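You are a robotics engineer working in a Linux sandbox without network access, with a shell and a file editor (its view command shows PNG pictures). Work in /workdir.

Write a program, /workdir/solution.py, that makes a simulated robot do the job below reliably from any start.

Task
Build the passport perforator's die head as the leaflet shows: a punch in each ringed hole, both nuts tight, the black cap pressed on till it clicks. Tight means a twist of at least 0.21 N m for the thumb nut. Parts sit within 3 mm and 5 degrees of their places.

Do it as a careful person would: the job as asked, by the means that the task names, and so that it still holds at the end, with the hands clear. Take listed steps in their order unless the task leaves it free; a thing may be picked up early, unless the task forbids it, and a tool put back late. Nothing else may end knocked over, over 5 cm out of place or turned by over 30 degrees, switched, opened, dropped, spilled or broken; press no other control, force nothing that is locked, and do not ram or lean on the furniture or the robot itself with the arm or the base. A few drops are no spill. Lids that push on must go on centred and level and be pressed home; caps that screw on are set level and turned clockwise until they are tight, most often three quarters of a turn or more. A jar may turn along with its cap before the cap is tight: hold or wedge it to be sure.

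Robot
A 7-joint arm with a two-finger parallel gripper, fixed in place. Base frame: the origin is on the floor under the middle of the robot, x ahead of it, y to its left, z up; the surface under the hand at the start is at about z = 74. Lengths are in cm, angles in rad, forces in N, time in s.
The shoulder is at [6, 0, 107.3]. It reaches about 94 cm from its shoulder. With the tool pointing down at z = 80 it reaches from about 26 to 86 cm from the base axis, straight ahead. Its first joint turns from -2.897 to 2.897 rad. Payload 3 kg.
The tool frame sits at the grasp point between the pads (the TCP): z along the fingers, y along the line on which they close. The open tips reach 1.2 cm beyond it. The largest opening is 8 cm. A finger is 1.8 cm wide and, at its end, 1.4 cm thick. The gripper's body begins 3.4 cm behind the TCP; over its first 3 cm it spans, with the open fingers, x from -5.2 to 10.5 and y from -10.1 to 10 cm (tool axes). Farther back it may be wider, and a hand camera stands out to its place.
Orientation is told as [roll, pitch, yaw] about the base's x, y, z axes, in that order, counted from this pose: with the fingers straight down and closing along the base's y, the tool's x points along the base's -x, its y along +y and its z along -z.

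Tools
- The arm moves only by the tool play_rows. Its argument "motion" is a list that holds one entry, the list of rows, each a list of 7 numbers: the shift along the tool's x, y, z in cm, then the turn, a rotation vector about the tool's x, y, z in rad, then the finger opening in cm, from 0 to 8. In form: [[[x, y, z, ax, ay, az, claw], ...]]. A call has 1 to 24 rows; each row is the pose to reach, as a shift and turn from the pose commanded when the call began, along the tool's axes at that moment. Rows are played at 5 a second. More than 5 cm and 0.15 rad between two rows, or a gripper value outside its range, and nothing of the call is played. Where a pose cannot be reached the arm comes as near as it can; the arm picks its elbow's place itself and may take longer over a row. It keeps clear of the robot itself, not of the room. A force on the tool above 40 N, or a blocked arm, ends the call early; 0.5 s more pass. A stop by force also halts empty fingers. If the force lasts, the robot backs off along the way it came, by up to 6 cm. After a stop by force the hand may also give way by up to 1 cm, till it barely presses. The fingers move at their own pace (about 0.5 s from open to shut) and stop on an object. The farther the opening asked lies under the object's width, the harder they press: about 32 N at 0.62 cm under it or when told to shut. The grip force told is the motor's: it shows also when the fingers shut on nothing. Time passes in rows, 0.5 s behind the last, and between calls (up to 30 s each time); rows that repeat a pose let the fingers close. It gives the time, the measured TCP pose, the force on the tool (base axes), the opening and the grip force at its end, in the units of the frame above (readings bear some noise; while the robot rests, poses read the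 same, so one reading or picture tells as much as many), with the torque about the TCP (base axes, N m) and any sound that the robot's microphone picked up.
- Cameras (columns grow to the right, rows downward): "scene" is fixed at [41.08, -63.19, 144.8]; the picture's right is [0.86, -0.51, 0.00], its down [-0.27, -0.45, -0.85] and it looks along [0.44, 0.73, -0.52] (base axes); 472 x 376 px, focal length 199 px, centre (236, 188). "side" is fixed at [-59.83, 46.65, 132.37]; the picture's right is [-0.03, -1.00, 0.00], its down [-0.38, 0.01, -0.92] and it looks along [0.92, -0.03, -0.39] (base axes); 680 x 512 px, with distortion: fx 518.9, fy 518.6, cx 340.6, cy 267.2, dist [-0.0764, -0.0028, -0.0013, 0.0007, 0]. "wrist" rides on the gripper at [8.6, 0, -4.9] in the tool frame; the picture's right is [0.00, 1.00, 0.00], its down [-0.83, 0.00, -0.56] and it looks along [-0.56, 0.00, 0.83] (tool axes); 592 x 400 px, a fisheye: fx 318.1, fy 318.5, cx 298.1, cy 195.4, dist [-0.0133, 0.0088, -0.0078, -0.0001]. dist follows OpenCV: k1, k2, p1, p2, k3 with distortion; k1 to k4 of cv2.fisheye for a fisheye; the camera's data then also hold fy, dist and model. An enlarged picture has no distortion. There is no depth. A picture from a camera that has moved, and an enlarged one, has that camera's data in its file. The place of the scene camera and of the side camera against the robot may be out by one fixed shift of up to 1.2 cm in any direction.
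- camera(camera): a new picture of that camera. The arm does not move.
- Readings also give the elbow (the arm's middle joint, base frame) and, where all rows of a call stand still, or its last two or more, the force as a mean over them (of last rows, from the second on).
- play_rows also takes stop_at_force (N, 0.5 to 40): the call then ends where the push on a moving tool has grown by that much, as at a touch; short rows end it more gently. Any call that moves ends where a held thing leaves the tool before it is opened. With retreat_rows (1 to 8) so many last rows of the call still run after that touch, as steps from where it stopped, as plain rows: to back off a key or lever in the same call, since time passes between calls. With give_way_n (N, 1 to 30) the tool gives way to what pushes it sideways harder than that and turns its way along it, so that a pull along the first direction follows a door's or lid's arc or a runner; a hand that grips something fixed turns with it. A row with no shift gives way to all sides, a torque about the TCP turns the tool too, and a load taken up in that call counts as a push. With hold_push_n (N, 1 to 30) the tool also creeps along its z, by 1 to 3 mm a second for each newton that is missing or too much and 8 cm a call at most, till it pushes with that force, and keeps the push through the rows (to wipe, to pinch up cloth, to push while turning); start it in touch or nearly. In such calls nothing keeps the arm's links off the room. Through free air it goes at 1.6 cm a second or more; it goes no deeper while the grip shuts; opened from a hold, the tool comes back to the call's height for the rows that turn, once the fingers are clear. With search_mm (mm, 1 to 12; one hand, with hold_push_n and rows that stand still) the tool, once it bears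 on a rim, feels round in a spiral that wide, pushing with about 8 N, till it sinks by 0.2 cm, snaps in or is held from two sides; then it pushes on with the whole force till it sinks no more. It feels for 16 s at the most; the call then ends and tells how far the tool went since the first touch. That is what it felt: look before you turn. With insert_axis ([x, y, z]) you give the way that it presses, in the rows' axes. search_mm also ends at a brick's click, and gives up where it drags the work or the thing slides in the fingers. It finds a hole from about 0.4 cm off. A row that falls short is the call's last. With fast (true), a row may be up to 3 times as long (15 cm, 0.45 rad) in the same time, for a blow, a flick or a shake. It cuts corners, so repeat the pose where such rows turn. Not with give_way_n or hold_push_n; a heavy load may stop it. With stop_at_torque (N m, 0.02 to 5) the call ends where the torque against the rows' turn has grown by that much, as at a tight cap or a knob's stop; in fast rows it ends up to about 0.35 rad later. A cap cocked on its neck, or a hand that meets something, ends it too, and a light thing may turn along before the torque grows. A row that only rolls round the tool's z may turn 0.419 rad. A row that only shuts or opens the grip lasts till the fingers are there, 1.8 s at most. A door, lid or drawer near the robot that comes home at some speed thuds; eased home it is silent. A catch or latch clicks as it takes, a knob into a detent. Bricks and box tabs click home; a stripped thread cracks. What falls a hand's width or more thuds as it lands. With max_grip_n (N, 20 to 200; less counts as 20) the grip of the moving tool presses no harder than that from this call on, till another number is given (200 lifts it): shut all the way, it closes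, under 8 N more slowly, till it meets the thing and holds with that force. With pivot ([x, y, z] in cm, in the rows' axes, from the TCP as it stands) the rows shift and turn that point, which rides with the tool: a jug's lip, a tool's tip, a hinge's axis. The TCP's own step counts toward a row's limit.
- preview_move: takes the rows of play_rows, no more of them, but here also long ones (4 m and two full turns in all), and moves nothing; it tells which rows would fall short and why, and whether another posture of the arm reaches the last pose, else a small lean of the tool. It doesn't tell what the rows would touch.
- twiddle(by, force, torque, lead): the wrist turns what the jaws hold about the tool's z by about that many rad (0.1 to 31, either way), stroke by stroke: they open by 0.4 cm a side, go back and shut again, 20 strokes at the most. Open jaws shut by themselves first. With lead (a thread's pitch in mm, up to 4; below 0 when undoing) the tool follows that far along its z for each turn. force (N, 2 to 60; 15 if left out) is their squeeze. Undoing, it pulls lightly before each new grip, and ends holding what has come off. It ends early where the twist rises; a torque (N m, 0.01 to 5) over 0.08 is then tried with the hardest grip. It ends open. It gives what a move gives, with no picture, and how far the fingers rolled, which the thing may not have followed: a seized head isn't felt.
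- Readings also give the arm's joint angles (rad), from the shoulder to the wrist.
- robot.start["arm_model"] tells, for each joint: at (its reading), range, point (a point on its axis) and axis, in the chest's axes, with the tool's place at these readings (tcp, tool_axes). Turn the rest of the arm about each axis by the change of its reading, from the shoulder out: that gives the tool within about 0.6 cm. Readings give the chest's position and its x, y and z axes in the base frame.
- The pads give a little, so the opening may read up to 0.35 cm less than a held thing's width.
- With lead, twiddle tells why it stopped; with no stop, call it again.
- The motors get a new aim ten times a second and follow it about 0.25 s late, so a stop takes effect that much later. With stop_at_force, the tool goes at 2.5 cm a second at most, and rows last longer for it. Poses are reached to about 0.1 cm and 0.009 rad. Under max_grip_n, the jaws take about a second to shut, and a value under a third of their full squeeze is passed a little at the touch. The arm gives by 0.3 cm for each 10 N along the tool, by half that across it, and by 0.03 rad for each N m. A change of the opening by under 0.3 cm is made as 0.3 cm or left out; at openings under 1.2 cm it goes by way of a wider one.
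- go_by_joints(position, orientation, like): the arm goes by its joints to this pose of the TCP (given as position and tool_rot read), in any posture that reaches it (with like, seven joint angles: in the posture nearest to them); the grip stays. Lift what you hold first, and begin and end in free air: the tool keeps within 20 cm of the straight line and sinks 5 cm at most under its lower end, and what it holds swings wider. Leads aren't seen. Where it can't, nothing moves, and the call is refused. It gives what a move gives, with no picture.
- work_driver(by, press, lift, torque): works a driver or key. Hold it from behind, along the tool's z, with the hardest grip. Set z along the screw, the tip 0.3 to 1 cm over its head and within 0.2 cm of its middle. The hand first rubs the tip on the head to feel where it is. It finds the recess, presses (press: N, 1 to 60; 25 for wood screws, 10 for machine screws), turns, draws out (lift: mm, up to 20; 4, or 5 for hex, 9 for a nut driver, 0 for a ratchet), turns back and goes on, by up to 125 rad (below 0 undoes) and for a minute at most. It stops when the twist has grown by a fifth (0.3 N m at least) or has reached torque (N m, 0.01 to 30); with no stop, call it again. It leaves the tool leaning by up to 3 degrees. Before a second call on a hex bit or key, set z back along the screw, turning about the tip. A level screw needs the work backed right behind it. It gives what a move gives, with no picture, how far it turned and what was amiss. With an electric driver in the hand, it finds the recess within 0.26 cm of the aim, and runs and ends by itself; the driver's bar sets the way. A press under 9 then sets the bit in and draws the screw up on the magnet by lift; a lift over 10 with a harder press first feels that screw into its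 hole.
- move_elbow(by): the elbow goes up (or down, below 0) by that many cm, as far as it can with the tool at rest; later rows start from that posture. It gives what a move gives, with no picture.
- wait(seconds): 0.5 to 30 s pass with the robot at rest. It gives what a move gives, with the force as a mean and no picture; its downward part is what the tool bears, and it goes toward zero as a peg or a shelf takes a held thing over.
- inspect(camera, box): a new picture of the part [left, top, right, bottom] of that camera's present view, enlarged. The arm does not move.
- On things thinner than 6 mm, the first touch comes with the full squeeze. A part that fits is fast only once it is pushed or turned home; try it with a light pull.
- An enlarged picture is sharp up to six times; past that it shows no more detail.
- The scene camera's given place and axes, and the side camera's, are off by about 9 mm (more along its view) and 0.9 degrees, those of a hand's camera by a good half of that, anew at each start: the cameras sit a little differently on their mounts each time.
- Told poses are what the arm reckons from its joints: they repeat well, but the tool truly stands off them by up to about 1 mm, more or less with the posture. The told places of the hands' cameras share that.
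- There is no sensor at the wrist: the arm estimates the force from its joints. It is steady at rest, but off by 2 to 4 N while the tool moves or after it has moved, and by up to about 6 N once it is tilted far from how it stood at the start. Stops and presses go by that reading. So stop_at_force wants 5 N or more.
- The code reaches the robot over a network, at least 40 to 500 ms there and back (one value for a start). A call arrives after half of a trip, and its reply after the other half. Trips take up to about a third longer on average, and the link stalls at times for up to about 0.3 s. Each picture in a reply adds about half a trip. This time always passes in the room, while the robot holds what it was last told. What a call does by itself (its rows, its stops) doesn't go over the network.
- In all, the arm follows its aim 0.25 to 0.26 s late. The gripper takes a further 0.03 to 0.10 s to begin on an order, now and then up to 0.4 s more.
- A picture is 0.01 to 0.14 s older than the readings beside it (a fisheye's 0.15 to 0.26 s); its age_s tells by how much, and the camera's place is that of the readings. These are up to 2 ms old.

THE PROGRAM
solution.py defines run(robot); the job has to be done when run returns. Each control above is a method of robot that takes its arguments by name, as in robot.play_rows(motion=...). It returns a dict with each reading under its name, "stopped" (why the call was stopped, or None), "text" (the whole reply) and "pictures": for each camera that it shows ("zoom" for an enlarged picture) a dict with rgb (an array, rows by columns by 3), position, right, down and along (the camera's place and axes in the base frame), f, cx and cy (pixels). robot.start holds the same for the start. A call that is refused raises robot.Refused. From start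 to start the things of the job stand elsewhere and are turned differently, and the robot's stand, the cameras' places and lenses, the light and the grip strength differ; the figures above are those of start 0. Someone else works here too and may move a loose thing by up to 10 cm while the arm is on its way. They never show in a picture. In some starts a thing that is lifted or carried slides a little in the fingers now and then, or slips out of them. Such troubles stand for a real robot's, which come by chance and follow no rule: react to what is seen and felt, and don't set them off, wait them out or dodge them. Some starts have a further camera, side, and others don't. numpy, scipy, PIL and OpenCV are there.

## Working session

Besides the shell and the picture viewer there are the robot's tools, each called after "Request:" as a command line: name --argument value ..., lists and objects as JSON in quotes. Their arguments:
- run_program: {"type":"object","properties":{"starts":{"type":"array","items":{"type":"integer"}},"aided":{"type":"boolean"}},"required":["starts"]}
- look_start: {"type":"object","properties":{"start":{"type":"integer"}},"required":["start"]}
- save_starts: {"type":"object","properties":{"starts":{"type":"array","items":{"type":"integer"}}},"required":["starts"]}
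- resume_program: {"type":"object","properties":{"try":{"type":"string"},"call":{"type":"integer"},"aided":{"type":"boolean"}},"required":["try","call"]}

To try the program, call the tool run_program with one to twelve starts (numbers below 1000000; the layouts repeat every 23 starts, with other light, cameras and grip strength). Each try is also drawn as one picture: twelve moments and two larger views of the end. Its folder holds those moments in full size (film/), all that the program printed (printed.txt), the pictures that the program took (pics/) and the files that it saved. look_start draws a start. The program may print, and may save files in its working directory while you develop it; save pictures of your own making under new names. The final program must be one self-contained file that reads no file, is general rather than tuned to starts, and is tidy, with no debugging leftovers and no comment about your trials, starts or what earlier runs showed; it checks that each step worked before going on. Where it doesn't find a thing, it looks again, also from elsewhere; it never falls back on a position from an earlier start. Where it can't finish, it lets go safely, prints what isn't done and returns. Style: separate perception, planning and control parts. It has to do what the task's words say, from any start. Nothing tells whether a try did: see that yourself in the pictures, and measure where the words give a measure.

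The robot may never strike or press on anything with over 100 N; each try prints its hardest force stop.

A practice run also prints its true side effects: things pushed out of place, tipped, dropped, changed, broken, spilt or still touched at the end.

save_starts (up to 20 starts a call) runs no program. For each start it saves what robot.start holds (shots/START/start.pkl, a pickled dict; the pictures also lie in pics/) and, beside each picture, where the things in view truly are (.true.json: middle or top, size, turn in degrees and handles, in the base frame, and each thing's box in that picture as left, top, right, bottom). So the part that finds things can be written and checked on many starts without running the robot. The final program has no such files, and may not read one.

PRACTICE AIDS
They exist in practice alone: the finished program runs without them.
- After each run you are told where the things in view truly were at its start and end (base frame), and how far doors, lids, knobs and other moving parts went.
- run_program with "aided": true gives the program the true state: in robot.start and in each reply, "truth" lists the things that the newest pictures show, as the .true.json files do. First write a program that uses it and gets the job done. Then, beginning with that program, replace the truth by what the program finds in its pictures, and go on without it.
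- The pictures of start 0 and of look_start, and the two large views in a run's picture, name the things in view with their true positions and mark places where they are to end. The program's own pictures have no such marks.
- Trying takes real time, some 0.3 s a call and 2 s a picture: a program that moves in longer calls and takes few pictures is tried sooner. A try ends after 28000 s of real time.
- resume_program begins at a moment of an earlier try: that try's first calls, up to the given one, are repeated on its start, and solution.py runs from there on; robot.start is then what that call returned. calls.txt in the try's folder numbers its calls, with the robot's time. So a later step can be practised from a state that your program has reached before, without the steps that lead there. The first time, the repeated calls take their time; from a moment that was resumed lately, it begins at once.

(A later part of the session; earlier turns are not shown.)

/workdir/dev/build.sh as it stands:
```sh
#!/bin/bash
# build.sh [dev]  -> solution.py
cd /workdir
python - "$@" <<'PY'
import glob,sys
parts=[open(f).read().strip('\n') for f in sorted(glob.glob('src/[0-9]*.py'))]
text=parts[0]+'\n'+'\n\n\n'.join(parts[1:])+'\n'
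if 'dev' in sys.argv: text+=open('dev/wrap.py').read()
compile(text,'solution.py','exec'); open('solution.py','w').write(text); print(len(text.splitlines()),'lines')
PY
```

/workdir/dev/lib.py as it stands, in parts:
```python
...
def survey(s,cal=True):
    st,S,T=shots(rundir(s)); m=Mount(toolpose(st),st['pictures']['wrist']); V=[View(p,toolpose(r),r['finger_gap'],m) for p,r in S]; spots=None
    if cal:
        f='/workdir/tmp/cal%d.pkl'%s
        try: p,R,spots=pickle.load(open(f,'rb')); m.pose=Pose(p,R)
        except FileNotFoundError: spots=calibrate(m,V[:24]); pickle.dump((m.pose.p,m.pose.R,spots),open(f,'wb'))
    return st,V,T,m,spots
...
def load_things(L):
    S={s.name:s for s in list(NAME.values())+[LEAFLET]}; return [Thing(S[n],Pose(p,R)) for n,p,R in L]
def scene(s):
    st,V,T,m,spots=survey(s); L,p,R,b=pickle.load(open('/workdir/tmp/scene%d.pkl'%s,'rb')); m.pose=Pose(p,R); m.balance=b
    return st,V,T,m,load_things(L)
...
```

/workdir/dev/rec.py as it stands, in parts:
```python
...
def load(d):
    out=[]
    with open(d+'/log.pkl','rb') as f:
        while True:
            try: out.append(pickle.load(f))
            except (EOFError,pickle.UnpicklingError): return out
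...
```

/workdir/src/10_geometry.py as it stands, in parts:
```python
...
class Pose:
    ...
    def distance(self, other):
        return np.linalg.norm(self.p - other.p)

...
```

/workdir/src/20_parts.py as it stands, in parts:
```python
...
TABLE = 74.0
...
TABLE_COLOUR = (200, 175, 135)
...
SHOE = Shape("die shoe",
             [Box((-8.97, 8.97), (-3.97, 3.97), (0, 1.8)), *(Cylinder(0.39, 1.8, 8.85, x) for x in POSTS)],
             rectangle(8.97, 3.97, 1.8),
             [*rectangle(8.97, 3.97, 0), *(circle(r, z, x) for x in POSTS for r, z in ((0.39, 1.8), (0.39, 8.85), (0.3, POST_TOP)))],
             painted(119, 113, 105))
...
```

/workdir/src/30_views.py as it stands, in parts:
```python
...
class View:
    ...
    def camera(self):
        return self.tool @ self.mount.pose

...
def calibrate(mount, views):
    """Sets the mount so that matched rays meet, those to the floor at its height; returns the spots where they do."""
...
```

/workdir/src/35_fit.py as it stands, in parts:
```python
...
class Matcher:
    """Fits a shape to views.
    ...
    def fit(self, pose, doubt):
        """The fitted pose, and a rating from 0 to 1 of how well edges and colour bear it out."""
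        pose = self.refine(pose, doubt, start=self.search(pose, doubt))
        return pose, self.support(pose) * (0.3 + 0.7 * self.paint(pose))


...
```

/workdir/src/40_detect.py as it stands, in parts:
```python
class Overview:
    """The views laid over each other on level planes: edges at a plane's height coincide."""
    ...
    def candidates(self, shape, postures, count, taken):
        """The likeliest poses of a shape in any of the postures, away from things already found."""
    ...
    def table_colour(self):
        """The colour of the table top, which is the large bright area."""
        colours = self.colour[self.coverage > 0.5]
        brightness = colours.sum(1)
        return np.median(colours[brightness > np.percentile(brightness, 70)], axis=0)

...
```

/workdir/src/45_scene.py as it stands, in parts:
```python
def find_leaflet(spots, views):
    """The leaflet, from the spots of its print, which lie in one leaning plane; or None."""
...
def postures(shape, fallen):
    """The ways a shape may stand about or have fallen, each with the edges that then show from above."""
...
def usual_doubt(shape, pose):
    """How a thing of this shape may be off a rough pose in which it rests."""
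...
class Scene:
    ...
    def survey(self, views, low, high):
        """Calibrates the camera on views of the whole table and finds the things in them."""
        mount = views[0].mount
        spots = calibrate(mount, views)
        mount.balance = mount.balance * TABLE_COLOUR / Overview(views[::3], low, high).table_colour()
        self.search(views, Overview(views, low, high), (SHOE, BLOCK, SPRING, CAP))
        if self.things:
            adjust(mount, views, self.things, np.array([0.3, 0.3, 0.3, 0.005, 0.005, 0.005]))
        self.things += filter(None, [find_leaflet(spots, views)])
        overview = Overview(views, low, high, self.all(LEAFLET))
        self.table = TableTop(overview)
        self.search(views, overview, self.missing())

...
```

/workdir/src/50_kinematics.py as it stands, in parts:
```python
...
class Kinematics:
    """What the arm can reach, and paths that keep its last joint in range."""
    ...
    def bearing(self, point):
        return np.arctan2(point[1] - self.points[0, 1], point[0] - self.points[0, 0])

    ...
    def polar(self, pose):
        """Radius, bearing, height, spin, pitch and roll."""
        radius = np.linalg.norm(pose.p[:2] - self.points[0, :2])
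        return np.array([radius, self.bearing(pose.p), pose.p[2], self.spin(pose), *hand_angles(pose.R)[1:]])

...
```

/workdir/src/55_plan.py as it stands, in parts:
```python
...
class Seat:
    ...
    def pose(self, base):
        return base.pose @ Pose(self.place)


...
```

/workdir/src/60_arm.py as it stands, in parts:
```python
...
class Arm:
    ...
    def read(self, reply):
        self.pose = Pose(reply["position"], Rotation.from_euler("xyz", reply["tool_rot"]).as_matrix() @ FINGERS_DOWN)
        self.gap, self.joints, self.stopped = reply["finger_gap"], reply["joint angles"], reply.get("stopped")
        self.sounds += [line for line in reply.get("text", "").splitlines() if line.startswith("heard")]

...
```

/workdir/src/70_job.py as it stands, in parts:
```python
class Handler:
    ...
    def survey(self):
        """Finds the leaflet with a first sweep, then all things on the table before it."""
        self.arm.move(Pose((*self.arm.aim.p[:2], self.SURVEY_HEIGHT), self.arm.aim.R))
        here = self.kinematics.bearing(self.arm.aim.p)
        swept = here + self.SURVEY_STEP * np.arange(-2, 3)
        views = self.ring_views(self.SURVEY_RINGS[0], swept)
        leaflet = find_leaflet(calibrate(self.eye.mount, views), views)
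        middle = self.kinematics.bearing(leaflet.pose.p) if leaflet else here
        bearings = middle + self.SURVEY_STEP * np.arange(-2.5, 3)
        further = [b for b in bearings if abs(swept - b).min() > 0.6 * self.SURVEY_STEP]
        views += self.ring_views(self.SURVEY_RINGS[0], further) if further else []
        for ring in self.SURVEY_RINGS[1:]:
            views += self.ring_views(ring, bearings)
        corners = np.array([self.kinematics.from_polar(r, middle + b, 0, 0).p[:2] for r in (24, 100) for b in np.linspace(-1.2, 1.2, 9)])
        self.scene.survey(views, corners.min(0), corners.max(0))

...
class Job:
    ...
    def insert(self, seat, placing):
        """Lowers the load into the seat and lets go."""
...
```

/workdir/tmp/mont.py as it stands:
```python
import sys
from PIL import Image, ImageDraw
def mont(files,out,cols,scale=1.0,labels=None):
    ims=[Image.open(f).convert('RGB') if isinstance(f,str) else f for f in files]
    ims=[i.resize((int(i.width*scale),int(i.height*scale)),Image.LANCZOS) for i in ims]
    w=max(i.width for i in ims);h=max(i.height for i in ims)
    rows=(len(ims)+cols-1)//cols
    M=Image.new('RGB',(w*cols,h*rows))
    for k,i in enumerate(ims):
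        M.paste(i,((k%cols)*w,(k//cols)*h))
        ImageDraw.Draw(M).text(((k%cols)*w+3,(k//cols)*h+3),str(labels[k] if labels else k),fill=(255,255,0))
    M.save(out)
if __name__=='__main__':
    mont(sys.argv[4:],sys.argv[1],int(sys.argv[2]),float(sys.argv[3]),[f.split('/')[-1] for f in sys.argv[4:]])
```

```bash
cd /workdir && cat dev/rec.py dev/lib.py dev/data.py tmp/t12.py tmp/lay.py; ls runs; python tmp/lay.py | head -60
```

```text
"dev only: records every call of a try (log.pkl, one pickle after the other)"
import pickle, time, cv2, numpy as np
def pack(r):
    r=dict(r); pics={}
    for k,p in (r.get('pictures') or {}).items():
        p=dict(p); p['rgb']=cv2.imencode('.png',np.ascontiguousarray(p['rgb']),[cv2.IMWRITE_PNG_COMPRESSION,1])[1]; pics[k]=p
    r['pictures']=pics; return r
def unpack(r):
    r=dict(r); r['pictures']={k:dict(p,rgb=cv2.imdecode(p['rgb'],1)) for k,p in r.get('pictures',{}).items()}; return r
def load(d):
    out=[]
    with open(d+'/log.pkl','rb') as f:
        while True:
            try: out.append(pickle.load(f))
            except (EOFError,pickle.UnpicklingError): return out
class Rec:
    def __init__(s,robot):
        s._r=robot; s.start=robot.start; s.Refused=robot.Refused; s._f=open('log.pkl','wb'); s.truth=robot.start.get('truth'); s.n=0; s.time=0; s._put('start',{},robot.start)
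    def _put(s,n,kw,r): pickle.dump((n,kw,pack(r),time.time()),s._f); s._f.flush()
    def __getattr__(s,n):
        f=getattr(s._r,n)
        def call(**kw):
            s.n+=1
            try: r=f(**kw)
            except s.Refused as e: s._put(n,kw,{'refused':str(e)}); raise
            s._put(n,kw,r); s.time=r.get('time',s.time); s.truth=r.get('truth',s.truth); return r
        return call
"dev: the program's modules plus helpers"
import sys,glob,time,pickle; sys.path.insert(0,'/workdir/dev')
from data import *
for _f in sorted(glob.glob('/workdir/src/[1-9]*.py')): exec(compile(open(_f).read(),_f,'exec'))
np.set_printoptions(precision=3,suppress=True,linewidth=200)
def toolpose(r): return Pose(r['position'],Rotation.from_euler('xyz',r['tool_rot']).as_matrix()@FINGERS_DOWN)
def survey(s,cal=True):
    st,S,T=shots(rundir(s)); m=Mount(toolpose(st),st['pictures']['wrist']); V=[View(p,toolpose(r),r['finger_gap'],m) for p,r in S]; spots=None
    if cal:
        f='/workdir/tmp/cal%d.pkl'%s
        try: p,R,spots=pickle.load(open(f,'rb')); m.pose=Pose(p,R)
        except FileNotFoundError: spots=calibrate(m,V[:24]); pickle.dump((m.pose.p,m.pose.R,spots),open(f,'wb'))
    return st,V,T,m,spots
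NAME={'die shoe':SHOE,'die plate':DIE_PLATE,'punch holder':HOLDER,'backing plate':BACKING_PLATE,'die punch':PUNCH,'urethane spring':SPRING,'thumb nut':NUT,'strike cap':CAP,'punch block':BLOCK,'die plate rest':REST}
def err(t,T):
    mid=t.pose(UP*(4.5 if t.shape is SHOE else t.shape.height/2)); c=[mid-x['centre'] for x in T if NAME.get(x['name']) is t.shape]
    return min(c,key=np.linalg.norm) if c else None
def dump_things(L): return [(t.shape.name,t.pose.p,t.pose.R) for t in L]
def load_things(L):
    S={s.name:s for s in list(NAME.values())+[LEAFLET]}; return [Thing(S[n],Pose(p,R)) for n,p,R in L]
def scene(s):
    st,V,T,m,spots=survey(s); L,p,R,b=pickle.load(open('/workdir/tmp/scene%d.pkl'%s,'rb')); m.pose=Pose(p,R); m.balance=b
    return st,V,T,m,load_things(L)
def draw(view,things,scale=2,box=None,col=(255,0,255)):
    im=cv2.resize(view.rgb,None,fx=scale,fy=scale,interpolation=cv2.INTER_CUBIC)
    for t in things:
        S=Sighting(view,t.shape,t.pose,[o for o in things if o is not t])
        for u in (S.pixels+.5)*scale-.5: cv2.circle(im,(int(u[0]*16),int(u[1]*16)),12,col,-1,cv2.LINE_AA,4)
    if box is not None:
        c,h=box; u=((view.pixels(np.array(c,float))+.5)*scale).astype(int); h=int(h*scale); im=cv2.copyMakeBorder(im,h,h,h,h,cv2.BORDER_CONSTANT)[max(0,u[1]):u[1]+2*h,max(0,u[0]):u[0]+2*h]
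    return Image.fromarray(im)
def best_view(V,c):
    c=np.array(c,float); return min((v for v in V if v.lens.covers(v.pixels(c),60) and not hidden_by_hand(c[None],v.tool,v.gap,v.mount)[0]),key=lambda v:np.linalg.norm(v.camera.p-c))
import sys,glob; sys.path.insert(0,'/workdir/dev'); sys.path.insert(0,'/workdir/tmp')
import rec, numpy as np
from mont import mont
from PIL import Image
def rundir(s): return glob.glob('/workdir/runs/01[567]_start%d'%s)[0]
def shots(d):
    "list of (picture, last reading), truth by name"
    L=rec.load(d); out=[]; last=None; T={}
    for n,kw,r,t in L:
        if 'position' in r: last=r
        for x in r.get('truth',[]): T[(x['name'],round(x['centre'][0]/3),round(x['centre'][1]/3))]=x
        if n in('camera','inspect'): out.append((list(rec.unpack(r)['pictures'].values())[0],last))
    U=[]
    for x in T.values():
        if not any(y['name']==x['name'] and np.linalg.norm(np.subtract(x['centre'],y['centre']))<1 for y in U): U.append(x)
    return rec.unpack(L[0][2]),out,U
import sys; sys.path.insert(0,'/workdir/dev')
from lib import *
ims=[]
for s in map(int,sys.argv[1:]):
    st,V,T,m,spots=survey(s,False); k=Kinematics(st); here=k.bearing(st['position']); o=np.argsort(abs(np.radians(np.arange(-44,112,22.))-here))[:5]; W=[V[i] for i in sorted(o)]
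    L=find_leaflet(calibrate(m,W),W); K=scene(s)[4]
    print(s,'here %.2f'%here,'leaflet %.2f'%k.bearing(K[0].pose.p),'found',L and round(k.bearing(L.pose.p),2))
import json,pickle,glob,numpy as np
for s in range(30):
    d=pickle.load(open(f'shots/{s}/start.pkl','rb'))
    th={}
    for c in ['scene','wrist','side']:
        try: j=json.load(open(f'shots/{s}/pics/000_{c}.true.json'))
        except: continue
        for t in j['things']: th[(t['name'],tuple(t['centre']))]=t
    print('==',s,d['position'],d['tool_rot'],list(d['pictures']), np.round(d['pictures']['scene']['position']))
    for k,t in sorted(th.items()):
        if t['name'] in('die shoe','die plate','punch holder','backing plate'): print('   ',t['name'],t['centre'],t['size'],t['yaw'],t['tilt'],t['foot_top_z'])
    for n in set(k[0] for k in th)-{'die shoe','die plate','punch holder','backing plate'}:
        print('   ',n,[tuple(k[1][:2])+((t['tilt'],) if t['tilt'] else ()) for k,t in th.items() if k[0]==n],[t['size'] for k,t in th.items() if k[0]==n][0])
002_start1
004_start0
005_start0
006_start0
007_start0
008_start0
009_start0
010_start0
011_start0
012_start0
013_start0
014_start0
015_start0
015_start1
015_start2
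015_start3
015_start4
015_start5
015_start6
015_start7
016_start10
016_start11
016_start12
016_start13
016_start14
016_start15
016_start16
016_start17
016_start18
016_start19
016_start8
016_start9
017_start20
017_start21
017_start22
== 0 [44.98, 29.48, 101.73] [0.0, 0.0, 0.0] ['scene', 'wrist', 'side'] [ 41. -63. 145.]
    backing plate [25.2, 81.6, 75.9] [16.6, 5.6, 1.7] -8.0 7 [74.0, 77.8]
    die plate [33.6, 30.8, 74.3] [16.6, 5.6, 0.6] -66.0 0 [74.0, 74.6]
    die shoe [41.6, 42.2, 78.5] [18.0, 8.0, 9.0] 136.0 0 [74.0, 83.0]
    punch holder [18.3, 58.4, 75.5] [16.6, 5.6, 1.0] 86.0 12 [74.4, 76.6]
    urethane spring [(28.5, 50.4), (53.9, 36.6)] [2.0, 2.0, 2.5]
    thumb nut [(80.7, 28.9), (59.2, 23.8)] [2.8, 2.8, 1.5]
    die punch [(65.2, 18.5), (49.4, 53.2), (58.1, 48.2), (69.1, 17.6), (49.4, 25.3), (46.3, 18.9), (82.4, 34.1), (57.0, 42.2)] [1.3, 1.3, 3.8]
== 1 [25.17, 38.98, 104.32] [0.0, -0.002, 0.002] ['scene', 'wrist', 'side'] [ 40. -48. 145.]
    backing plate [3.2, 70.7, 76.2] [16.6, 5.6, 1.7] 136.0 0 [75.4, 77.1]
    die plate [7.5, 53.9, 75.1] [16.6, 5.6, 0.6] 43.0 17 [74.0, 76.2]
    die shoe [24.6, 44.4, 78.5] [18.0, 8.0, 9.0] -178.0 0 [74.0, 83.0]
    punch holder [12.6, 71.2, 75.9] [16.6, 5.6, 1.0] -45.0 0 [75.4, 76.4]
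    urethane spring [(42.5, 14.6), (34.6, 56.4)] [2.0, 2.0, 2.5]
    thumb nut [(48.1, 26.1), (62.5, 24.0)] [2.8, 2.8, 1.5]
    die punch [(64.2, 34.8), (60.1, 31.1), (70.5, 42.0), (74.3, 50.4), (33.7, 24.0), (41.2, 36.5), (46.5, 36.1), (33.4, 64.6)] [1.3, 1.3, 3.8]
== 2 [45.6, 26.86, 107.76] [0.0, 0.0, 0.0] ['scene', 'wrist', 'side'] [ 22.  64. 144.]
    backing plate [33.7, 64.6, 76.2] [16.6, 5.6, 1.7] -37.0 0 [75.4, 77.1]
    die plate [20.8, 47.3, 75.1] [16.6, 5.6, 0.6] 93.0 6 [74.0, 76.2]
    die shoe [49.7, 37.4, 78.5] [18.0, 8.0, 9.0] -148.0 0 [74.0, 83.0]
    punch holder [28.5, 57.5, 75.9] [16.6, 5.6, 1.0] -37.0 0 [75.4, 76.4]
    urethane spring [(58.2, 18.6), (52.2, 14.0)] [2.0, 2.0, 2.5]
    thumb nut [(58.5, 32.7), (65.4, 14.9)] [2.8, 2.8, 1.5]
    die punch [(75.8, 7.2), (49.2, 53.8), (41.3, 43.8), (40.1, 21.2), (78.4, 10.0), (68.9, 33.6), (52.8, 26.2), (61.4, 21.6)] [1.3, 1.3, 3.8]
== 3 [9.0, 43.47, 101.04] [0.0, 0.0, 0.0] ['scene', 'wrist', 'side'] [ 40.  64. 144.]
    backing plate [27.4, 77.7, 76.2] [16.6, 5.6, 1.7] -10.0 0 [75.4, 77.1]
    die plate [20.0, 58.4, 75.6] [16.6, 5.6, 0.6] -32.0 17 [74.0, 77.2]
    die shoe [39.7, 35.7, 78.5] [18.0, 8.0, 9.0] -116.0 0 [74.0, 83.0]
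    punch holder [34.4, 48.5, 74.5] [16.6, 5.6, 1.0] 56.0 0 [74.0, 75.0]
    urethane spring [(44.5, 56.9), (60.7, 13.2)] [2.0, 2.0, 2.5]
    thumb nut [(50.4, 22.1), (54.6, 43.8)] [2.8, 2.8, 1.5]
    die punch [(59.4, 45.1), (73.0, 21.9), (80.8, 40.7), (68.8, 18.0), (51.3, 32.6), (67.8, 39.9), (58.1, 21.6), (49.9, 28.0)] [1.3, 1.3, 3.8]
== 4 [17.35, 44.51, 98.32] [0.0, 0.0, 0.0] ['scene', 'wrist', 'side'] [ 40.  50. 144.]
    backing plate [34.8, 66.5, 76.2] [16.6, 5.6, 1.7] -49.0 0 [75.4, 77.1]
    die plate [37.4, 31.6, 74.3] [16.6, 5.6, 0.6] -94.0 0 [74.0, 74.6]
    die shoe [46.4, 43.6, 78.5] [18.0, 8.0, 9.0] 132.0 0 [74.0, 83.0]
    punch holder [25.0, 58.4, 75.9] [16.6, 5.6, 1.0] -69.0 0 [75.4, 76.4]
    urethane spring [(52.8, 52.1), (54.3, 48.1)] [2.0, 2.0, 2.5]
    thumb nut [(56.1, 22.3), (53.0, 11.0)] [2.8, 2.8, 1.5]
    die punch [(28.9, 39.8), (82.9, 18.5), (81.6, 25.4), (71.0, 20.3), (55.5, 28.5), (62.4, 46.0), (74.0, 23.7)] [1.3, 1.3, 3.8]
    strike cap [(49.4, 16.6)] [2.8, 2.8, 1.9]
== 5 [18.91, 38.74, 103.83] [0.0, 0.0, 0.0] ['scene', 'wrist', 'side'] [ 39.  64. 144.]
    backing plate [53.5, 55.2, 75.8] [16.6, 5.6, 1.7] -44.0 7 [74.0, 77.6]
    die plate [27.0, 37.7, 74.3] [16.6, 5.6, 0.6] -54.0 0 [74.0, 74.6]
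    die shoe [57.0, 34.5, 78.5] [18.0, 8.0, 9.0] -39.0 0 [74.0, 83.0]
    punch holder [43.3, 75.6, 74.5] [16.6, 5.6, 1.0] 25.0 0 [74.0, 75.0]
    urethane spring [(55.3, 9.4), (83.5, 27.1)] [2.0, 2.0, 2.5]
    thumb nut [(65.3, 15.4), (75.9, 9.3)] [2.8, 2.8, 1.5]
    die punch [(65.3, 25.3), (43.7, 36.0), (69.1, 34.2), (73.8, -1.9), (53.3, 15.5), (58.9, 19.0), (65.1, 39.8), (49.8, 24.3)] [1.3, 1.3, 3.8]
== 6 [36.36, 9.37, 107.75] [-0.004, 0.0, 0.0] ['scene', 'wrist', 'side'] [  6.  64. 128.]
    backing plate [35.8, 79.5, 75.6] [16.6, 5.6, 1.7] 57.0 12 [74.0, 77.3]
    die plate [10.7, 62.9, 75.0] [16.6, 5.6, 0.6] 101.0 15 [74.0, 76.1]
    die shoe [38.9, 50.0, 78.5] [18.0, 8.0, 9.0] 94.0 0 [74.0, 83.0]
    punch holder [21.7, 69.8, 75.9] [16.6, 5.6, 1.0] -42.0 0 [75.4, 76.4]
    urethane spring [(38.1, 33.3), (78.7, 40.6)] [2.0, 2.0, 2.5]
    thumb nut [(61.0, 24.6), (62.4, 14.3)] [2.8, 2.8, 1.5]
    die punch [(59.2, 45.9), (58.4, 7.0), (47.2, 35.6), (54.8, 15.3), (71.5, 16.1), (55.1, 27.3), (55.9, 43.8), (55.1, 51.8)] [1.3, 1.3, 3.8]
== 7 [46.55, -13.51, 98.75] [0.0, 0.002, 0.002] ['scene', 'wrist', 'side'] [ 23.  64. 128.]
    backing plate [40.5, 54.5, 76.2] [16.6, 5.6, 1.7] -72.0 6 [74.4, 77.9]
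    die plate [24.4, 46.7, 75.6] [16.6, 5.6, 0.6] 107.0 9 [74.0, 77.2]Traceback (most recent call last):
  File "/workdir/tmp/lay.py", line 11, in <module>
    if t['name'] in('die shoe','die plate','punch holder','backing plate'): print('   ',t['name'],t['centre'],t['size'],t['yaw'],t['tilt'],t['foot_top_z'])
                                                                            ~~~~~^^^^^^^^^^^^^^^^^^^^^^^^^^^^^^^^^^^^^^^^^^^^^^^^^^^^^^^^^^^^^^^^^^^^^^^^^^
BrokenPipeError: [Errno 32] Broken pipe
```

View /workdir/start0/pics/000_scene.png

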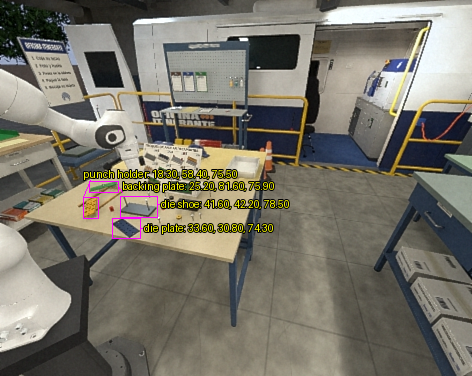

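View /workdir/start0/pics/000_wrist.png

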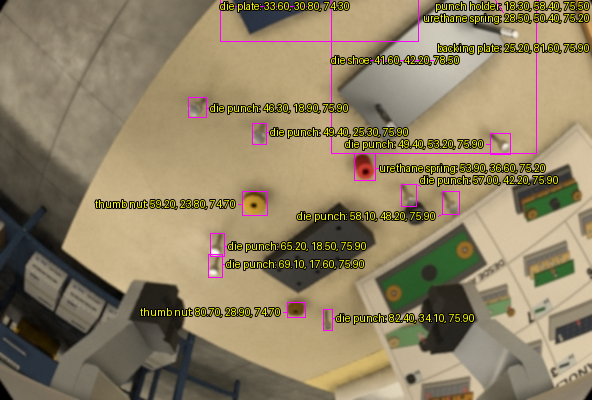

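```bash
cd /workdir && export OMP_NUM_THREADS=1 OPENBLAS_NUM_THREADS=1 && cat tmp/collect.py | head -40; cat > tmp/t13.py <<'E'
import sys; sys.path.insert(0,'/workdir/dev')
from lib import *
for s in range(23):
    d=pickle.load(open(f'shots/{s}/start.pkl','rb')); k=Kinematics(d); K=load_things(pickle.load(open('tmp/scene%d.pkl'%s,'rb'))[0])
    b=[k.bearing(t.pose.p) for t in K[1:]]; r=[k.polar(t.pose)[0] for t in K[1:]]
    print(s,'here %.2f r %.0f z %.0f'%(k.bearing(d['position']),np.hypot(d['position'][0]-6,d['position'][1]),d['position'][2]),K[0].shape.name,'%.2f r %.0f'%(k.bearing(K[0].pose.p),k.polar(K[0].pose)[0]),'parts %.2f..%.2f r %.0f..%.0f'%(min(b),max(b),min(r),max(r)), 'shoe %.2f'%[k.bearing(t.pose.p) for t in K if t.shape is SHOE][0], 'shoulder',k.points[0])
E
python tmp/t13.py
```

```text
import sys; sys.path.insert(0,'/workdir/dev')
from rec import Rec
class A:
    def __init__(s,robot): s.r=robot; s.read(robot.start); s.aim=s.pose; s.k=Kinematics(robot.start)
    def read(s,r): s.pose=Pose(r['position'],Rotation.from_euler('xyz',r['tool_rot']).as_matrix()@FINGERS_DOWN); s.last=r
    def play(s,path):
        path=path+path[-1:]
        for i in range(0,len(path),24):
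            ch=path[i:i+24]; inv=s.aim.inverse(); rows=[[*map(float,(inv@p).p),*map(float,turn_vector((inv@p).R)),8.] for p in ch]
            s.read(s.r.play_rows(motion=[rows])); s.aim=ch[-1]
            if s.last['stopped'] or s.pose.distance(s.aim)>.4: print('STOP',s.last['stopped'],s.pose.p,s.aim.p,s.last['joint angles']); s.aim=s.pose; return
    def go(s,p): s.play(s.k.sweep(s.aim,p))
    def zoom(s,target,radius):
        Rc=np.array([[0,1,0],[-.8268,0,-.5625],[-.5625,0,.8268]])
        v=Rc@(s.pose.inverse()(target)-[8.6,0,-4.9]); th=np.arccos(v[2]/np.linalg.norm(v)); u=unit(v[:2])*th*318+[298,195]; h=radius/np.linalg.norm(v)*318
        s.r.inspect(camera='wrist',box=[int(max(0,u[0]-h)),int(max(0,u[1]-h)),int(min(592,u[0]+h)),int(min(400,u[1]+h))])
def run(robot):
    robot=Rec(robot); a=A(robot); k=a.k; T={}
    a.play(straight(a.aim,Pose(np.r_[a.aim.p[:2],105],a.aim.R)))
    B=np.radians(np.arange(-44,112,22.))
    for (r,spin,pitch),bs in (((42,0,.25),B),((58,-1.5,.35),B[::-1]),((68,-3.0,.45),B)):
        for b in bs:
            a.go(k.from_polar(r,b,104.5,spin,pitch)); robot.camera(camera='wrist')
            for t in robot.truth: T[t['name']]=t
    def view(target,dist,spin,elev,radius):
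        yaw=k.bearing(target)-spin; R=hand_axes(yaw,.597-elev); p=Pose(np.array(target)-R@[-.5625,0,.8268]*dist-R@[8.6,0,-4.9],R)
        if k.solve(p) is None: print('no ik',p.p); return
        a.go(p); a.zoom(target,radius)
    if 'die plate rest' in T: view(T['die plate rest']['centre'],38,-3.0,.25,19)
    c=np.array(T['die shoe']['centre']); a.go(k.from_polar(45,k.bearing(c),104.5,-3.0,.3))
    for spin,elev in((-3.0,.15),(-1.5,.6),(0,.8),(1.4,.45)): view(c,24,spin,elev,11)
0 here 0.65 r 49 z 102 leaflet 0.78 r 76 parts 0.27..1.36 r 41..84 shoe 0.87 shoulder [  5.99   0.01 107.3 ]
1 here 1.11 r 43 z 104 leaflet 1.10 r 76 parts 0.38..1.61 r 37..85 shoe 1.17 shoulder [  6.02   -0.009 107.29 ]
2 here 0.60 r 48 z 108 leaflet 0.78 r 72 parts 0.10..1.27 r 40..73 shoe 0.71 shoulder [  5.98   0.   107.3 ]
3 here 1.50 r 44 z 101 leaflet 0.85 r 76 parts 0.22..1.33 r 49..85 shoe 0.82 shoulder [  6.01   0.01 107.31]
4 here 1.32 r 46 z 98 leaflet 0.84 r 77 parts 0.23..1.26 r 45..80 shoe 0.82 shoulder [  5.99  -0.01 107.31]
5 here 1.25 r 41 z 104 leaflet 0.65 r 78 parts -0.03..1.11 r 43..84 shoe 0.60 shoulder [  6.01   -0.019 107.31 ]
6 here 0.30 r 32 z 108 leaflet 0.88 r 77 parts 0.13..1.49 r 46..85 shoe 0.99 shoulder [  6.      0.001 107.29 ]
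7 here -0.32 r 43 z 99 leaflet 0.69 r 77 parts -0.03..1.20 r 48..87 shoe 0.60 shoulder [  6.01   0.02 107.31]
8 here 0.98 r 52 z 107 leaflet 0.65 r 72 parts 0.05..1.28 r 43..87 shoe 0.81 shoulder [  5.99   0.   107.28]
9 here 0.29 r 43 z 100 leaflet 0.78 r 86 parts 0.33..1.35 r 51..85 shoe 0.90 shoulder [  6.02  -0.01 107.3 ]
10 here -0.17 r 41 z 108 leaflet 0.71 r 77 parts -0.05..1.32 r 47..83 shoe 0.48 shoulder [  6.01    0.001 107.29 ]
11 here 0.46 r 37 z 103 leaflet 0.90 r 82 parts 0.26..1.36 r 50..87 shoe 0.99 shoulder [  5.99  -0.01 107.3 ]
12 here 0.60 r 43 z 101 leaflet 1.00 r 67 parts 0.34..1.64 r 30..85 shoe 0.94 shoulder [  6.      0.011 107.28 ]
13 here 1.62 r 54 z 108 leaflet 0.99 r 67 parts 0.23..1.68 r 37..83 shoe 1.09 shoulder [  5.99   0.02 107.3 ]
14 here 0.03 r 47 z 105 leaflet 0.07 r 75 parts -0.70..0.52 r 44..87 shoe 0.16 shoulder [  5.99   -0.002 107.31 ]
15 here -0.19 r 37 z 101 leaflet 0.57 r 73 parts -0.15..1.25 r 41..76 shoe 0.70 shoulder [  6.01  -0.01 107.29]
16 here 0.74 r 44 z 108 leaflet 0.85 r 72 parts 0.20..1.35 r 37..80 shoe 0.92 shoulder [  6.      0.011 107.29 ]
17 here 0.18 r 41 z 107 leaflet 1.18 r 74 parts 0.46..1.62 r 41..77 shoe 1.06 shoulder [  6.01    0.001 107.28 ]
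18 here 0.31 r 43 z 103 leaflet 0.68 r 77 parts 0.02..1.29 r 48..85 shoe 0.71 shoulder [  6.    -0.01 107.29]
19 here 0.12 r 45 z 101 leaflet 0.75 r 77 parts 0.14..1.29 r 39..84 shoe 0.83 shoulder [  6.     0.01 107.29]
20 here -0.27 r 43 z 98 leaflet 0.79 r 72 parts 0.11..1.15 r 36..88 shoe 0.81 shoulder [  5.99   0.01 107.31]
21 here -0.10 r 40 z 103 leaflet 0.80 r 70 parts 0.17..1.38 r 36..82 shoe 0.89 shoulder [  5.99    0.001 107.32 ]
22 here 1.13 r 53 z 107 leaflet 0.64 r 73 parts -0.02..1.10 r 42..86 shoe 0.62 shoulder [  6.01  -0.01 107.28]
```

```bash
cd /workdir && export OMP_NUM_THREADS=1 OPENBLAS_NUM_THREADS=1 && cat > tmp/t12.py <<'E'
import sys; sys.path.insert(0,'/workdir/dev')
from lib import *
cv2.setNumThreads(1)
for s in map(int,sys.argv[1:]):
    st,V,T,m,spots=survey(s,False); k=Kinematics(st); here=k.bearing(st['position']); o=np.argsort(abs(np.radians(np.arange(-44,112,22.))-here))[:5]; W=[V[i] for i in sorted(o)]
    K=scene(s)[4]; t=time.process_time()
    feet=np.array([v.camera.p[:2] for v in W]); low,high=feet.min(0)-42,feet.max(0)+42
    calibrate(m,W); m.balance=m.balance*TABLE_COLOUR/Overview(W,low,high).table_colour()
    ov=Overview(W,low,high); M=Matcher(SHOE,W)
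    F=[M.fit(p,usual_doubt(SHOE,p)) for p in ov.candidates(SHOE,postures(SHOE,False),5,[])]
    sh=[t for t in K if t.shape is SHOE][0]
    print(s,'here %.2f'%here,'shoe %.2f'%k.bearing(sh.pose.p),' '.join('%.2f(%.1f)'%(r,p.distance(sh.pose)) for p,r in F),m.balance,'%.1fs'%(time.process_time()-t),flush=True)
E
python tmp/t12.py 0 1 2 3 4 5 6 7 8 9 10 > tmp/o1 & python tmp/t12.py 11 12 13 14 15 16 17 18 19 20 21 22 > tmp/o2; wait; cat tmp/o1 tmp/o2
```

```text
0 here 0.65 shoe 0.87 0.53(6.5) 0.07(23.3) 0.07(26.4) 0.09(32.0) 0.14(20.3) [1.037 1.024 1.052] 2.7s
1 here 1.11 shoe 1.17 0.45(0.6) 0.09(49.4) 0.17(28.2) 0.07(27.3) 0.10(31.7) [0.862 0.863 0.874] 2.5s
2 here 0.60 shoe 0.71 0.24(0.3) 0.10(59.6) 0.04(23.2) 0.05(22.4) 0.05(21.9) [1.167 1.118 1.06 ] 2.5s
3 here 1.50 shoe 0.82 0.19(0.7) 0.07(23.3) 0.11(29.6) 0.09(18.3) 0.12(19.3) [1.086 1.06  0.996] 2.4s
4 here 1.32 shoe 0.82 0.29(1.3) 0.09(33.7) 0.14(28.1) 0.14(23.6) 0.14(27.0) [0.986 1.003 0.968] 2.4s
5 here 1.25 shoe 0.60 0.32(0.5) 0.08(28.0) 0.07(28.5) 0.11(30.9) 0.06(28.9) [0.953 1.01  1.041] 2.4s
6 here 0.30 shoe 0.99 0.43(1.1) 0.06(32.0) 0.12(4.6) 0.10(26.2) 0.05(69.0) [0.969 0.941 0.922] 2.3s
7 here -0.32 shoe 0.60 0.48(0.3) 0.05(49.3) 0.08(76.4) 0.05(20.5) 0.08(34.5) [0.929 0.933 0.887] 2.0s
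8 here 0.98 shoe 0.81 0.29(0.7) 0.08(24.4) 0.09(27.2) 0.08(20.9) 0.21(38.5) [1.151 1.204 1.284] 2.3s
9 here 0.29 shoe 0.90 0.07(36.1) 0.08(39.1) 0.10(34.0) 0.08(36.7) 0.03(83.3) [0.927 0.94  0.937] 2.5s
10 here -0.17 shoe 0.48 0.43(0.2) 0.11(8.7) 0.07(20.1) 0.04(42.1) 0.03(69.9) [1.039 1.002 0.968] 2.1s
11 here 0.46 shoe 0.99 0.35(1.3) 0.14(20.2) 0.18(2.6) 0.06(28.5) 0.09(29.5) [1.127 1.094 1.05 ] 2.5s
12 here 0.60 shoe 0.94 0.55(0.9) 0.14(17.8) 0.12(60.2) 0.10(49.7) 0.15(20.2) [1.047 0.994 0.922] 2.4s
13 here 1.62 shoe 1.09 0.40(3.9) 0.24(27.5) 0.28(29.2) 0.14(52.0) 0.10(53.4) [1.083 1.097 1.06 ] 2.1s
14 here 0.03 shoe 0.16 0.43(1.8) 0.11(34.3) 0.13(27.6) 0.10(30.9) 0.10(31.4) [1.116 1.117 1.162] 2.3s
15 here -0.19 shoe 0.70 0.32(2.9) 0.20(33.4) 0.08(7.5) 0.17(31.5) 0.06(21.6) [1.447 1.097 0.915] 1.9s
16 here 0.74 shoe 0.92 0.34(0.8) 0.13(26.7) 0.13(32.6) 0.24(26.6) 0.13(31.6) [1.229 1.254 1.321] 2.5s
17 here 0.18 shoe 1.06 0.39(1.5) 0.04(24.1) 0.08(96.8) 0.04(13.9) 0.15(31.7) [1.197 1.24  1.329] 1.9s
18 here 0.31 shoe 0.71 0.10(41.3) 0.08(42.3) 0.09(39.1) 0.16(32.7) 0.08(37.4) [0.992 0.963 0.923] 2.3s
19 here 0.12 shoe 0.83 0.29(1.0) 0.04(61.7) 0.06(24.6) 0.12(31.1) 0.09(16.8) [1.182 1.22  1.195] 2.0s
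20 here -0.27 shoe 0.81 0.43(0.7) 0.06(25.1) 0.03(19.7) 0.05(11.8) 0.19(37.9) [1.275 1.181 1.166] 2.0s
21 here -0.10 shoe 0.89 0.57(0.9) 0.29(2.0) 0.11(21.4) 0.09(22.1) 0.10(23.2) [1.063 1.039 1.006] 2.0s
22 here 1.13 shoe 0.62 0.31(0.6) 0.19(38.9) 0.21(34.2) 0.07(43.4) 0.07(72.0) [1.069 1.056 1.064] 2.1s
```

```bash
cd /workdir && export OMP_NUM_THREADS=1 OPENBLAS_NUM_THREADS=1 && cat > tmp/t12.py <<'E'
import sys; sys.path.insert(0,'/workdir/dev')
from lib import *
cv2.setNumThreads(1)
B=np.radians(np.arange(-44,112,22.))
for s in map(int,sys.argv[1:]):
    st,V,T,m,spots=survey(s,False); k=Kinematics(st); mid=k.bearing(st['position']); K=scene(s)[4]; used=set(); out=[]
    for it in range(3):
        used|=set(np.argsort(abs(B-mid))[:5]); W=[V[i] for i in sorted(used)]
        sp=calibrate(m,W); r=np.hypot(sp[:,0]-6,sp[:,1]); on=(sp[:,2]>70)&(sp[:,2]<102)&(r<95)&(r>30)
        b=np.array([k.bearing(p) for p in sp[on]]); mid=np.median(b); out.append('%.2f(%d) [%.2f %.2f]'%(mid,on.sum(),*np.percentile(b,(5,95))))
    b=[k.bearing(t.pose.p) for t in K[1:]]
    print(s,'here %.2f'%k.bearing(st['position']),'parts %.2f..%.2f mid %.2f'%(min(b),max(b),(min(b)+max(b))/2),*out,flush=True)
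E
python tmp/t12.py 0 1 2 3 4 5 6 7 8 9 10 > tmp/o1 & python tmp/t12.py 11 12 13 14 15 16 17 18 19 20 21 22 > tmp/o2; wait; cat tmp/o1 tmp/o2
```

```text
0 here 0.65 parts 0.27..1.36 mid 0.82 1.01(70) [0.54 1.48] 1.15(58) [0.65 1.54] 1.12(62) [0.63 1.57]
1 here 1.11 parts 0.38..1.61 mid 0.99 0.99(97) [0.79 1.67] 0.98(76) [0.80 1.64] 0.98(68) [0.80 1.61]
2 here 0.60 parts 0.10..1.27 mid 0.69 0.94(128) [0.44 1.25] 0.94(132) [0.43 1.25] 0.94(133) [0.50 1.25]
3 here 1.50 parts 0.22..1.33 mid 0.78 1.01(79) [0.46 1.06] 1.01(73) [0.46 1.06] 1.01(73) [0.46 1.06]
4 here 1.32 parts 0.23..1.26 mid 0.74 1.01(83) [0.42 1.31] 1.01(92) [0.50 1.31] 1.01(92) [0.50 1.31]
5 here 1.25 parts -0.03..1.11 mid 0.54 0.87(60) [0.25 1.14] 0.72(83) [0.15 1.09] 0.73(66) [0.13 1.10]
6 here 0.30 parts 0.13..1.49 mid 0.81 0.92(66) [0.23 1.42] 0.92(83) [0.23 1.42] 0.92(80) [0.23 1.42]
7 here -0.32 parts -0.03..1.20 mid 0.58 0.57(53) [0.13 1.17] 0.58(62) [0.17 1.16] 0.88(92) [0.18 1.18]
8 here 0.98 parts 0.05..1.28 mid 0.67 0.84(110) [0.24 1.31] 0.61(129) [0.20 1.31] 0.61(127) [0.18 1.30]
9 here 0.29 parts 0.33..1.35 mid 0.84 0.95(57) [0.58 1.33] 0.94(65) [0.61 1.36] 0.97(68) [0.64 1.34]
10 here -0.17 parts -0.05..1.32 mid 0.63 0.69(55) [0.03 1.28] 0.87(109) [0.16 1.33] 0.79(108) [0.16 1.33]
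11 here 0.46 parts 0.26..1.36 mid 0.81 0.97(58) [0.29 1.14] 0.97(80) [0.30 1.25] 0.97(84) [0.31 1.24]
12 here 0.60 parts 0.34..1.64 mid 0.99 0.92(103) [0.55 1.11] 0.91(104) [0.53 1.07] 0.91(104) [0.53 1.07]
13 here 1.62 parts 0.23..1.68 mid 0.95 0.98(102) [0.64 1.51] 0.98(72) [0.58 1.49] 0.98(68) [0.56 1.51]
14 here 0.03 parts -0.70..0.52 mid -0.09 0.12(71) [-0.30 0.48] 0.11(62) [-0.30 0.42] 0.11(62) [-0.30 0.42]
15 here -0.19 parts -0.15..1.25 mid 0.55 0.54(47) [0.15 1.07] 0.58(49) [0.22 1.15] 0.56(95) [0.21 1.13]
16 here 0.74 parts 0.20..1.35 mid 0.77 0.81(105) [0.46 1.42] 0.81(95) [0.47 1.30] 0.81(99) [0.48 1.39]
17 here 0.18 parts 0.46..1.62 mid 1.04 0.78(45) [0.44 1.27] 1.02(86) [0.51 1.35] 1.01(84) [0.48 1.34]
18 here 0.31 parts 0.02..1.29 mid 0.66 0.63(83) [0.26 1.24] 0.88(73) [0.30 1.30] 0.87(82) [0.25 1.30]
19 here 0.12 parts 0.14..1.29 mid 0.71 0.61(27) [0.31 0.95] 0.63(60) [0.22 1.30] 0.63(54) [0.17 1.30]
20 here -0.27 parts 0.11..1.15 mid 0.63 0.62(56) [0.12 1.11] 0.93(111) [0.14 1.23] 0.92(106) [0.14 1.23]
21 here -0.10 parts 0.17..1.38 mid 0.77 0.68(35) [0.19 1.32] 1.03(91) [0.42 1.53] 0.95(6) [0.46 1.09]
22 here 1.13 parts -0.02..1.10 mid 0.54 0.84(112) [0.29 1.18] 0.69(132) [0.20 1.19] 0.63(135) [0.21 1.19]
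```

```bash
cd /workdir && python - <<'E'
import re
p='src/70_job.py'; s=open(p).read()
s=s.replace('''        """Finds the leaflet with a first sweep, then all things on the table before it."""''','''        """Finds with a first sweep which way the things on the table lie, then each of them."""''')
s=s.replace('''        leaflet = find_leaflet(calibrate(self.eye.mount, views), views)
        middle = self.kinematics.bearing(leaflet.pose.p) if leaflet else here
''','''        spots = [spot for spot in calibrate(self.eye.mount, views) if abs(spot[2] - TABLE - 12) < 16 and 35 < np.hypot(*spot[:2]) < 100]
        middle = np.percentile([self.kinematics.bearing(spot) for spot in spots], (5, 95)).mean() if len(spots) > 10 else here
''')
open(p,'w').write(s)
p='src/45_scene.py'; s=open(p).read()
s=s.replace('''        mount = views[0].mount
        spots = calibrate(mount, views)
''','''        mount, self.things = views[0].mount, []
        spots = calibrate(mount, views)
''')
open(p,'w').write(s)
E
dev/build.sh dev
```

```text
1734 lines
```

Request:
run_program --starts '[2,4]' --aided true

```text
start 2: the program ran to its end; ended at 461 s after 272 calls; force stops 0; side effects: dh backing is still touched; picture: runs/018_start2/film.png
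truly, at the start (base frame, cm): die shoe middle [49.7, 37.4, 78.5], turned -148.0 degrees; die plate middle [20.8, 47.3, 75.1], turned 93.0 degrees; punch holder middle [28.5, 57.5, 75.9], turned -37.0 degrees; backing plate middle [33.7, 64.6, 76.2], turned -37.0 degrees; die punch middle [75.8, 7.2, 75.9], turned -135.0 degrees; die punch middle [49.2, 53.8, 75.9], turned -109.0 degrees; die punch middle [41.3, 43.8, 75.9], turned -17.0 degrees; die punch middle [40.1, 21.2, 75.9], turned -48.0 degrees; die punch middle [78.4, 10.0, 75.9], turned 118.0 degrees; die punch middle [68.9, 33.6, 75.9], turned 27.0 degrees; die punch middle [52.8, 26.2, 75.9], turned -167.0 degrees; die punch middle [61.4, 21.6, 75.9], turned -57.0 degrees; urethane spring middle [58.2, 18.6, 75.2], turned 159.0 degrees; urethane spring middle [52.2, 14.0, 75.2], turned 127.0 degrees; thumb nut middle [58.5, 32.7, 74.7], turned 180.0 degrees; thumb nut middle [65.4, 14.9, 74.7], turned 119.0 degrees
truly, at the end (base frame, cm): die shoe middle [49.8, 37.3, 78.5], turned -148.0 degrees; die plate middle [49.8, 37.4, 76.1], turned 33.0 degrees; punch holder middle [49.8, 37.3, 79.4], turned -148.0 degrees; backing plate middle [49.0, 36.8, 92.8], turned 126.0 degrees; die punch middle [48.1, 36.2, 79.0], turned -168.0 degrees; die punch middle [50.8, 35.8, 79.0], turned 74.0 degrees; die punch middle [51.6, 38.4, 79.0], turned 21.0 degrees; die punch middle [52.4, 41.1, 79.0], turned -26.0 degrees; die punch middle [47.2, 33.6, 79.0], turned 94.0 degrees; die punch middle [45.3, 36.6, 79.0], turned -121.0 degrees; die punch middle [54.3, 38.1, 79.0], turned 95.0 degrees; die punch middle [48.9, 38.9, 79.0], turned -79.0 degrees; urethane spring middle [43.9, 33.6, 77.6], turned -178.0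 degrees; urethane spring middle [55.7, 41.1, 77.6], turned 147.0 degrees; thumb nut middle [58.5, 32.7, 74.7], turned 180.0 degrees; thumb nut middle [65.4, 14.9, 74.7], turned 119.0 degrees
263 M: the die shoe isn't in its place
~~~~~~~~~~~~^^
  File "solution.py", line 1471, in run
    self.persist(steps[0][1])
    ~~~~~~~~~~~~^^^^^^^^^^^^^
  File "solution.py", line 1486, in persist
    return step()
  File "solution.py", line 1694, in g
    try: r=f(self,*a,**k)
           ~^^^^^^^^^^^^^
  File "solution.py", line 1529, in fill
    placing = self.sight(seat)
  File "solution.py", line 1694, in g
    try: r=f(self,*a,**k)
           ~^^^^^^^^^^^^^
  File "solution.py", line 1539, in sight
    load, base = self.hand.load, self.base(seat.base)
                                 ~~~~~~~~~^^^^^^^^^^^
  File "solution.py", line 1507, in base
    return (self.scene.all(SHOE) if shape is SHOE else [thing for thing in self.scene.seated if thing.shape is shape])[0]
           ~~~~~~~~~~~~~~~~~~~~~~~~~~~~~~~~~~~~~~~~~~~~~~~~~~~~~~~~~~~~~~~~~~~~~~~~~~~~~~~~~~~~~~~~~~~~~~~~~~~~~~~~~~~^^^
IndexError: list index out of range

calls 272 sim 461 real 693 cpu 70

start 4: the program ran to its end; ended at 197 s after 147 calls; force stops 0; side effects: none; picture: runs/018_start4/film.png
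truly, at the start (base frame, cm): die shoe middle [46.4, 43.6, 78.5], turned 132.0 degrees; die plate middle [37.4, 31.6, 74.3], turned -94.0 degrees; punch holder middle [25.0, 58.4, 75.9], turned -69.0 degrees; backing plate middle [34.8, 66.5, 76.2], turned -49.0 degrees; die punch middle [28.9, 39.8, 75.9], turned -110.0 degrees; die punch middle [82.9, 18.5, 75.9], turned -69.0 degrees; die punch middle [81.6, 25.4, 75.9], turned -25.0 degrees; die punch middle [71.0, 20.3, 75.9], turned -31.0 degrees; die punch middle [55.5, 28.5, 75.9], turned 171.0 degrees; die punch middle [62.4, 46.0, 75.9], turned -141.0 degrees; die punch middle [74.0, 23.7, 75.9], turned -95.0 degrees; urethane spring middle [52.8, 52.1, 75.2], turned 154.0 degrees; urethane spring middle [54.3, 48.1, 75.2], turned -136.0 degrees; thumb nut middle [56.1, 22.3, 74.7], turned 130.0 degrees; thumb nut middle [53.0, 11.0, 74.7], turned 82.0 degrees; strike cap middle [49.4, 16.6, 74.9], turned 28.0 degrees
truly, at the end (base frame, cm): die shoe middle [46.4, 43.6, 78.5], turned 132.0 degrees; die plate middle [46.4, 43.5, 76.1], turned -48.0 degrees; punch holder middle [25.0, 58.4, 75.9], turned -69.0 degrees; backing plate middle [34.8, 66.5, 76.2], turned -49.0 degrees; die punch middle [28.9, 39.8, 75.9], turned -110.0 degrees; die punch middle [47.2, 63.5, 75.9], turned 113.0 degrees; die punch middle [55.5, 28.5, 75.9], turned 171.0 degrees; die punch middle [62.4, 46.0, 75.9], turned -141.0 degrees; urethane spring middle [52.8, 52.1, 75.2], turned 154.0 degrees; urethane spring middle [54.3, 48.1, 75.2], turned -136.0 degrees; thumb nut middle [56.1, 22.3, 74.7], turned 130.0 degrees; thumb nut middle [53.0, 11.0, 74.7], turned 82.0 degrees; strike cap middle [49.4, 16.6, 74.9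], turned 28.0 degrees; leaflet middle [64.3, 64.3, 87.3], turned -45.0 degrees; punch block middle [67.2, 31.8, 75.2], turned -45.0 degrees; die plate rest middle [29.7, 61.2, 74.7], turned -38.0 degrees
65 M: the fingers didn't get down round the spring
82 M: the fingers didn't get down round the spring
98 M: the fingers didn't get down round the spring
114 M: the fingers didn't get down round the spring
130 M: the fingers didn't get down round the spring
146 M: the fingers didn't get down round the spring
Stopped, as the fingers didn't get down round the spring. Not done: seat a spring, seat a spring, seat a punch holder, seat a punch, seat a punch, seat a punch, seat a punch, seat a punch, seat a punch, seat a punch, seat a punch, seat a backing plate, seat a thumb nut, seat a thumb nut, run down thumb nut 1, run down thumb nut 2, tighten thumb nut 1, tighten thumb nut 2, seat a cap, press the cap home.
calls 147 sim 197 real 274 cpu 58
```

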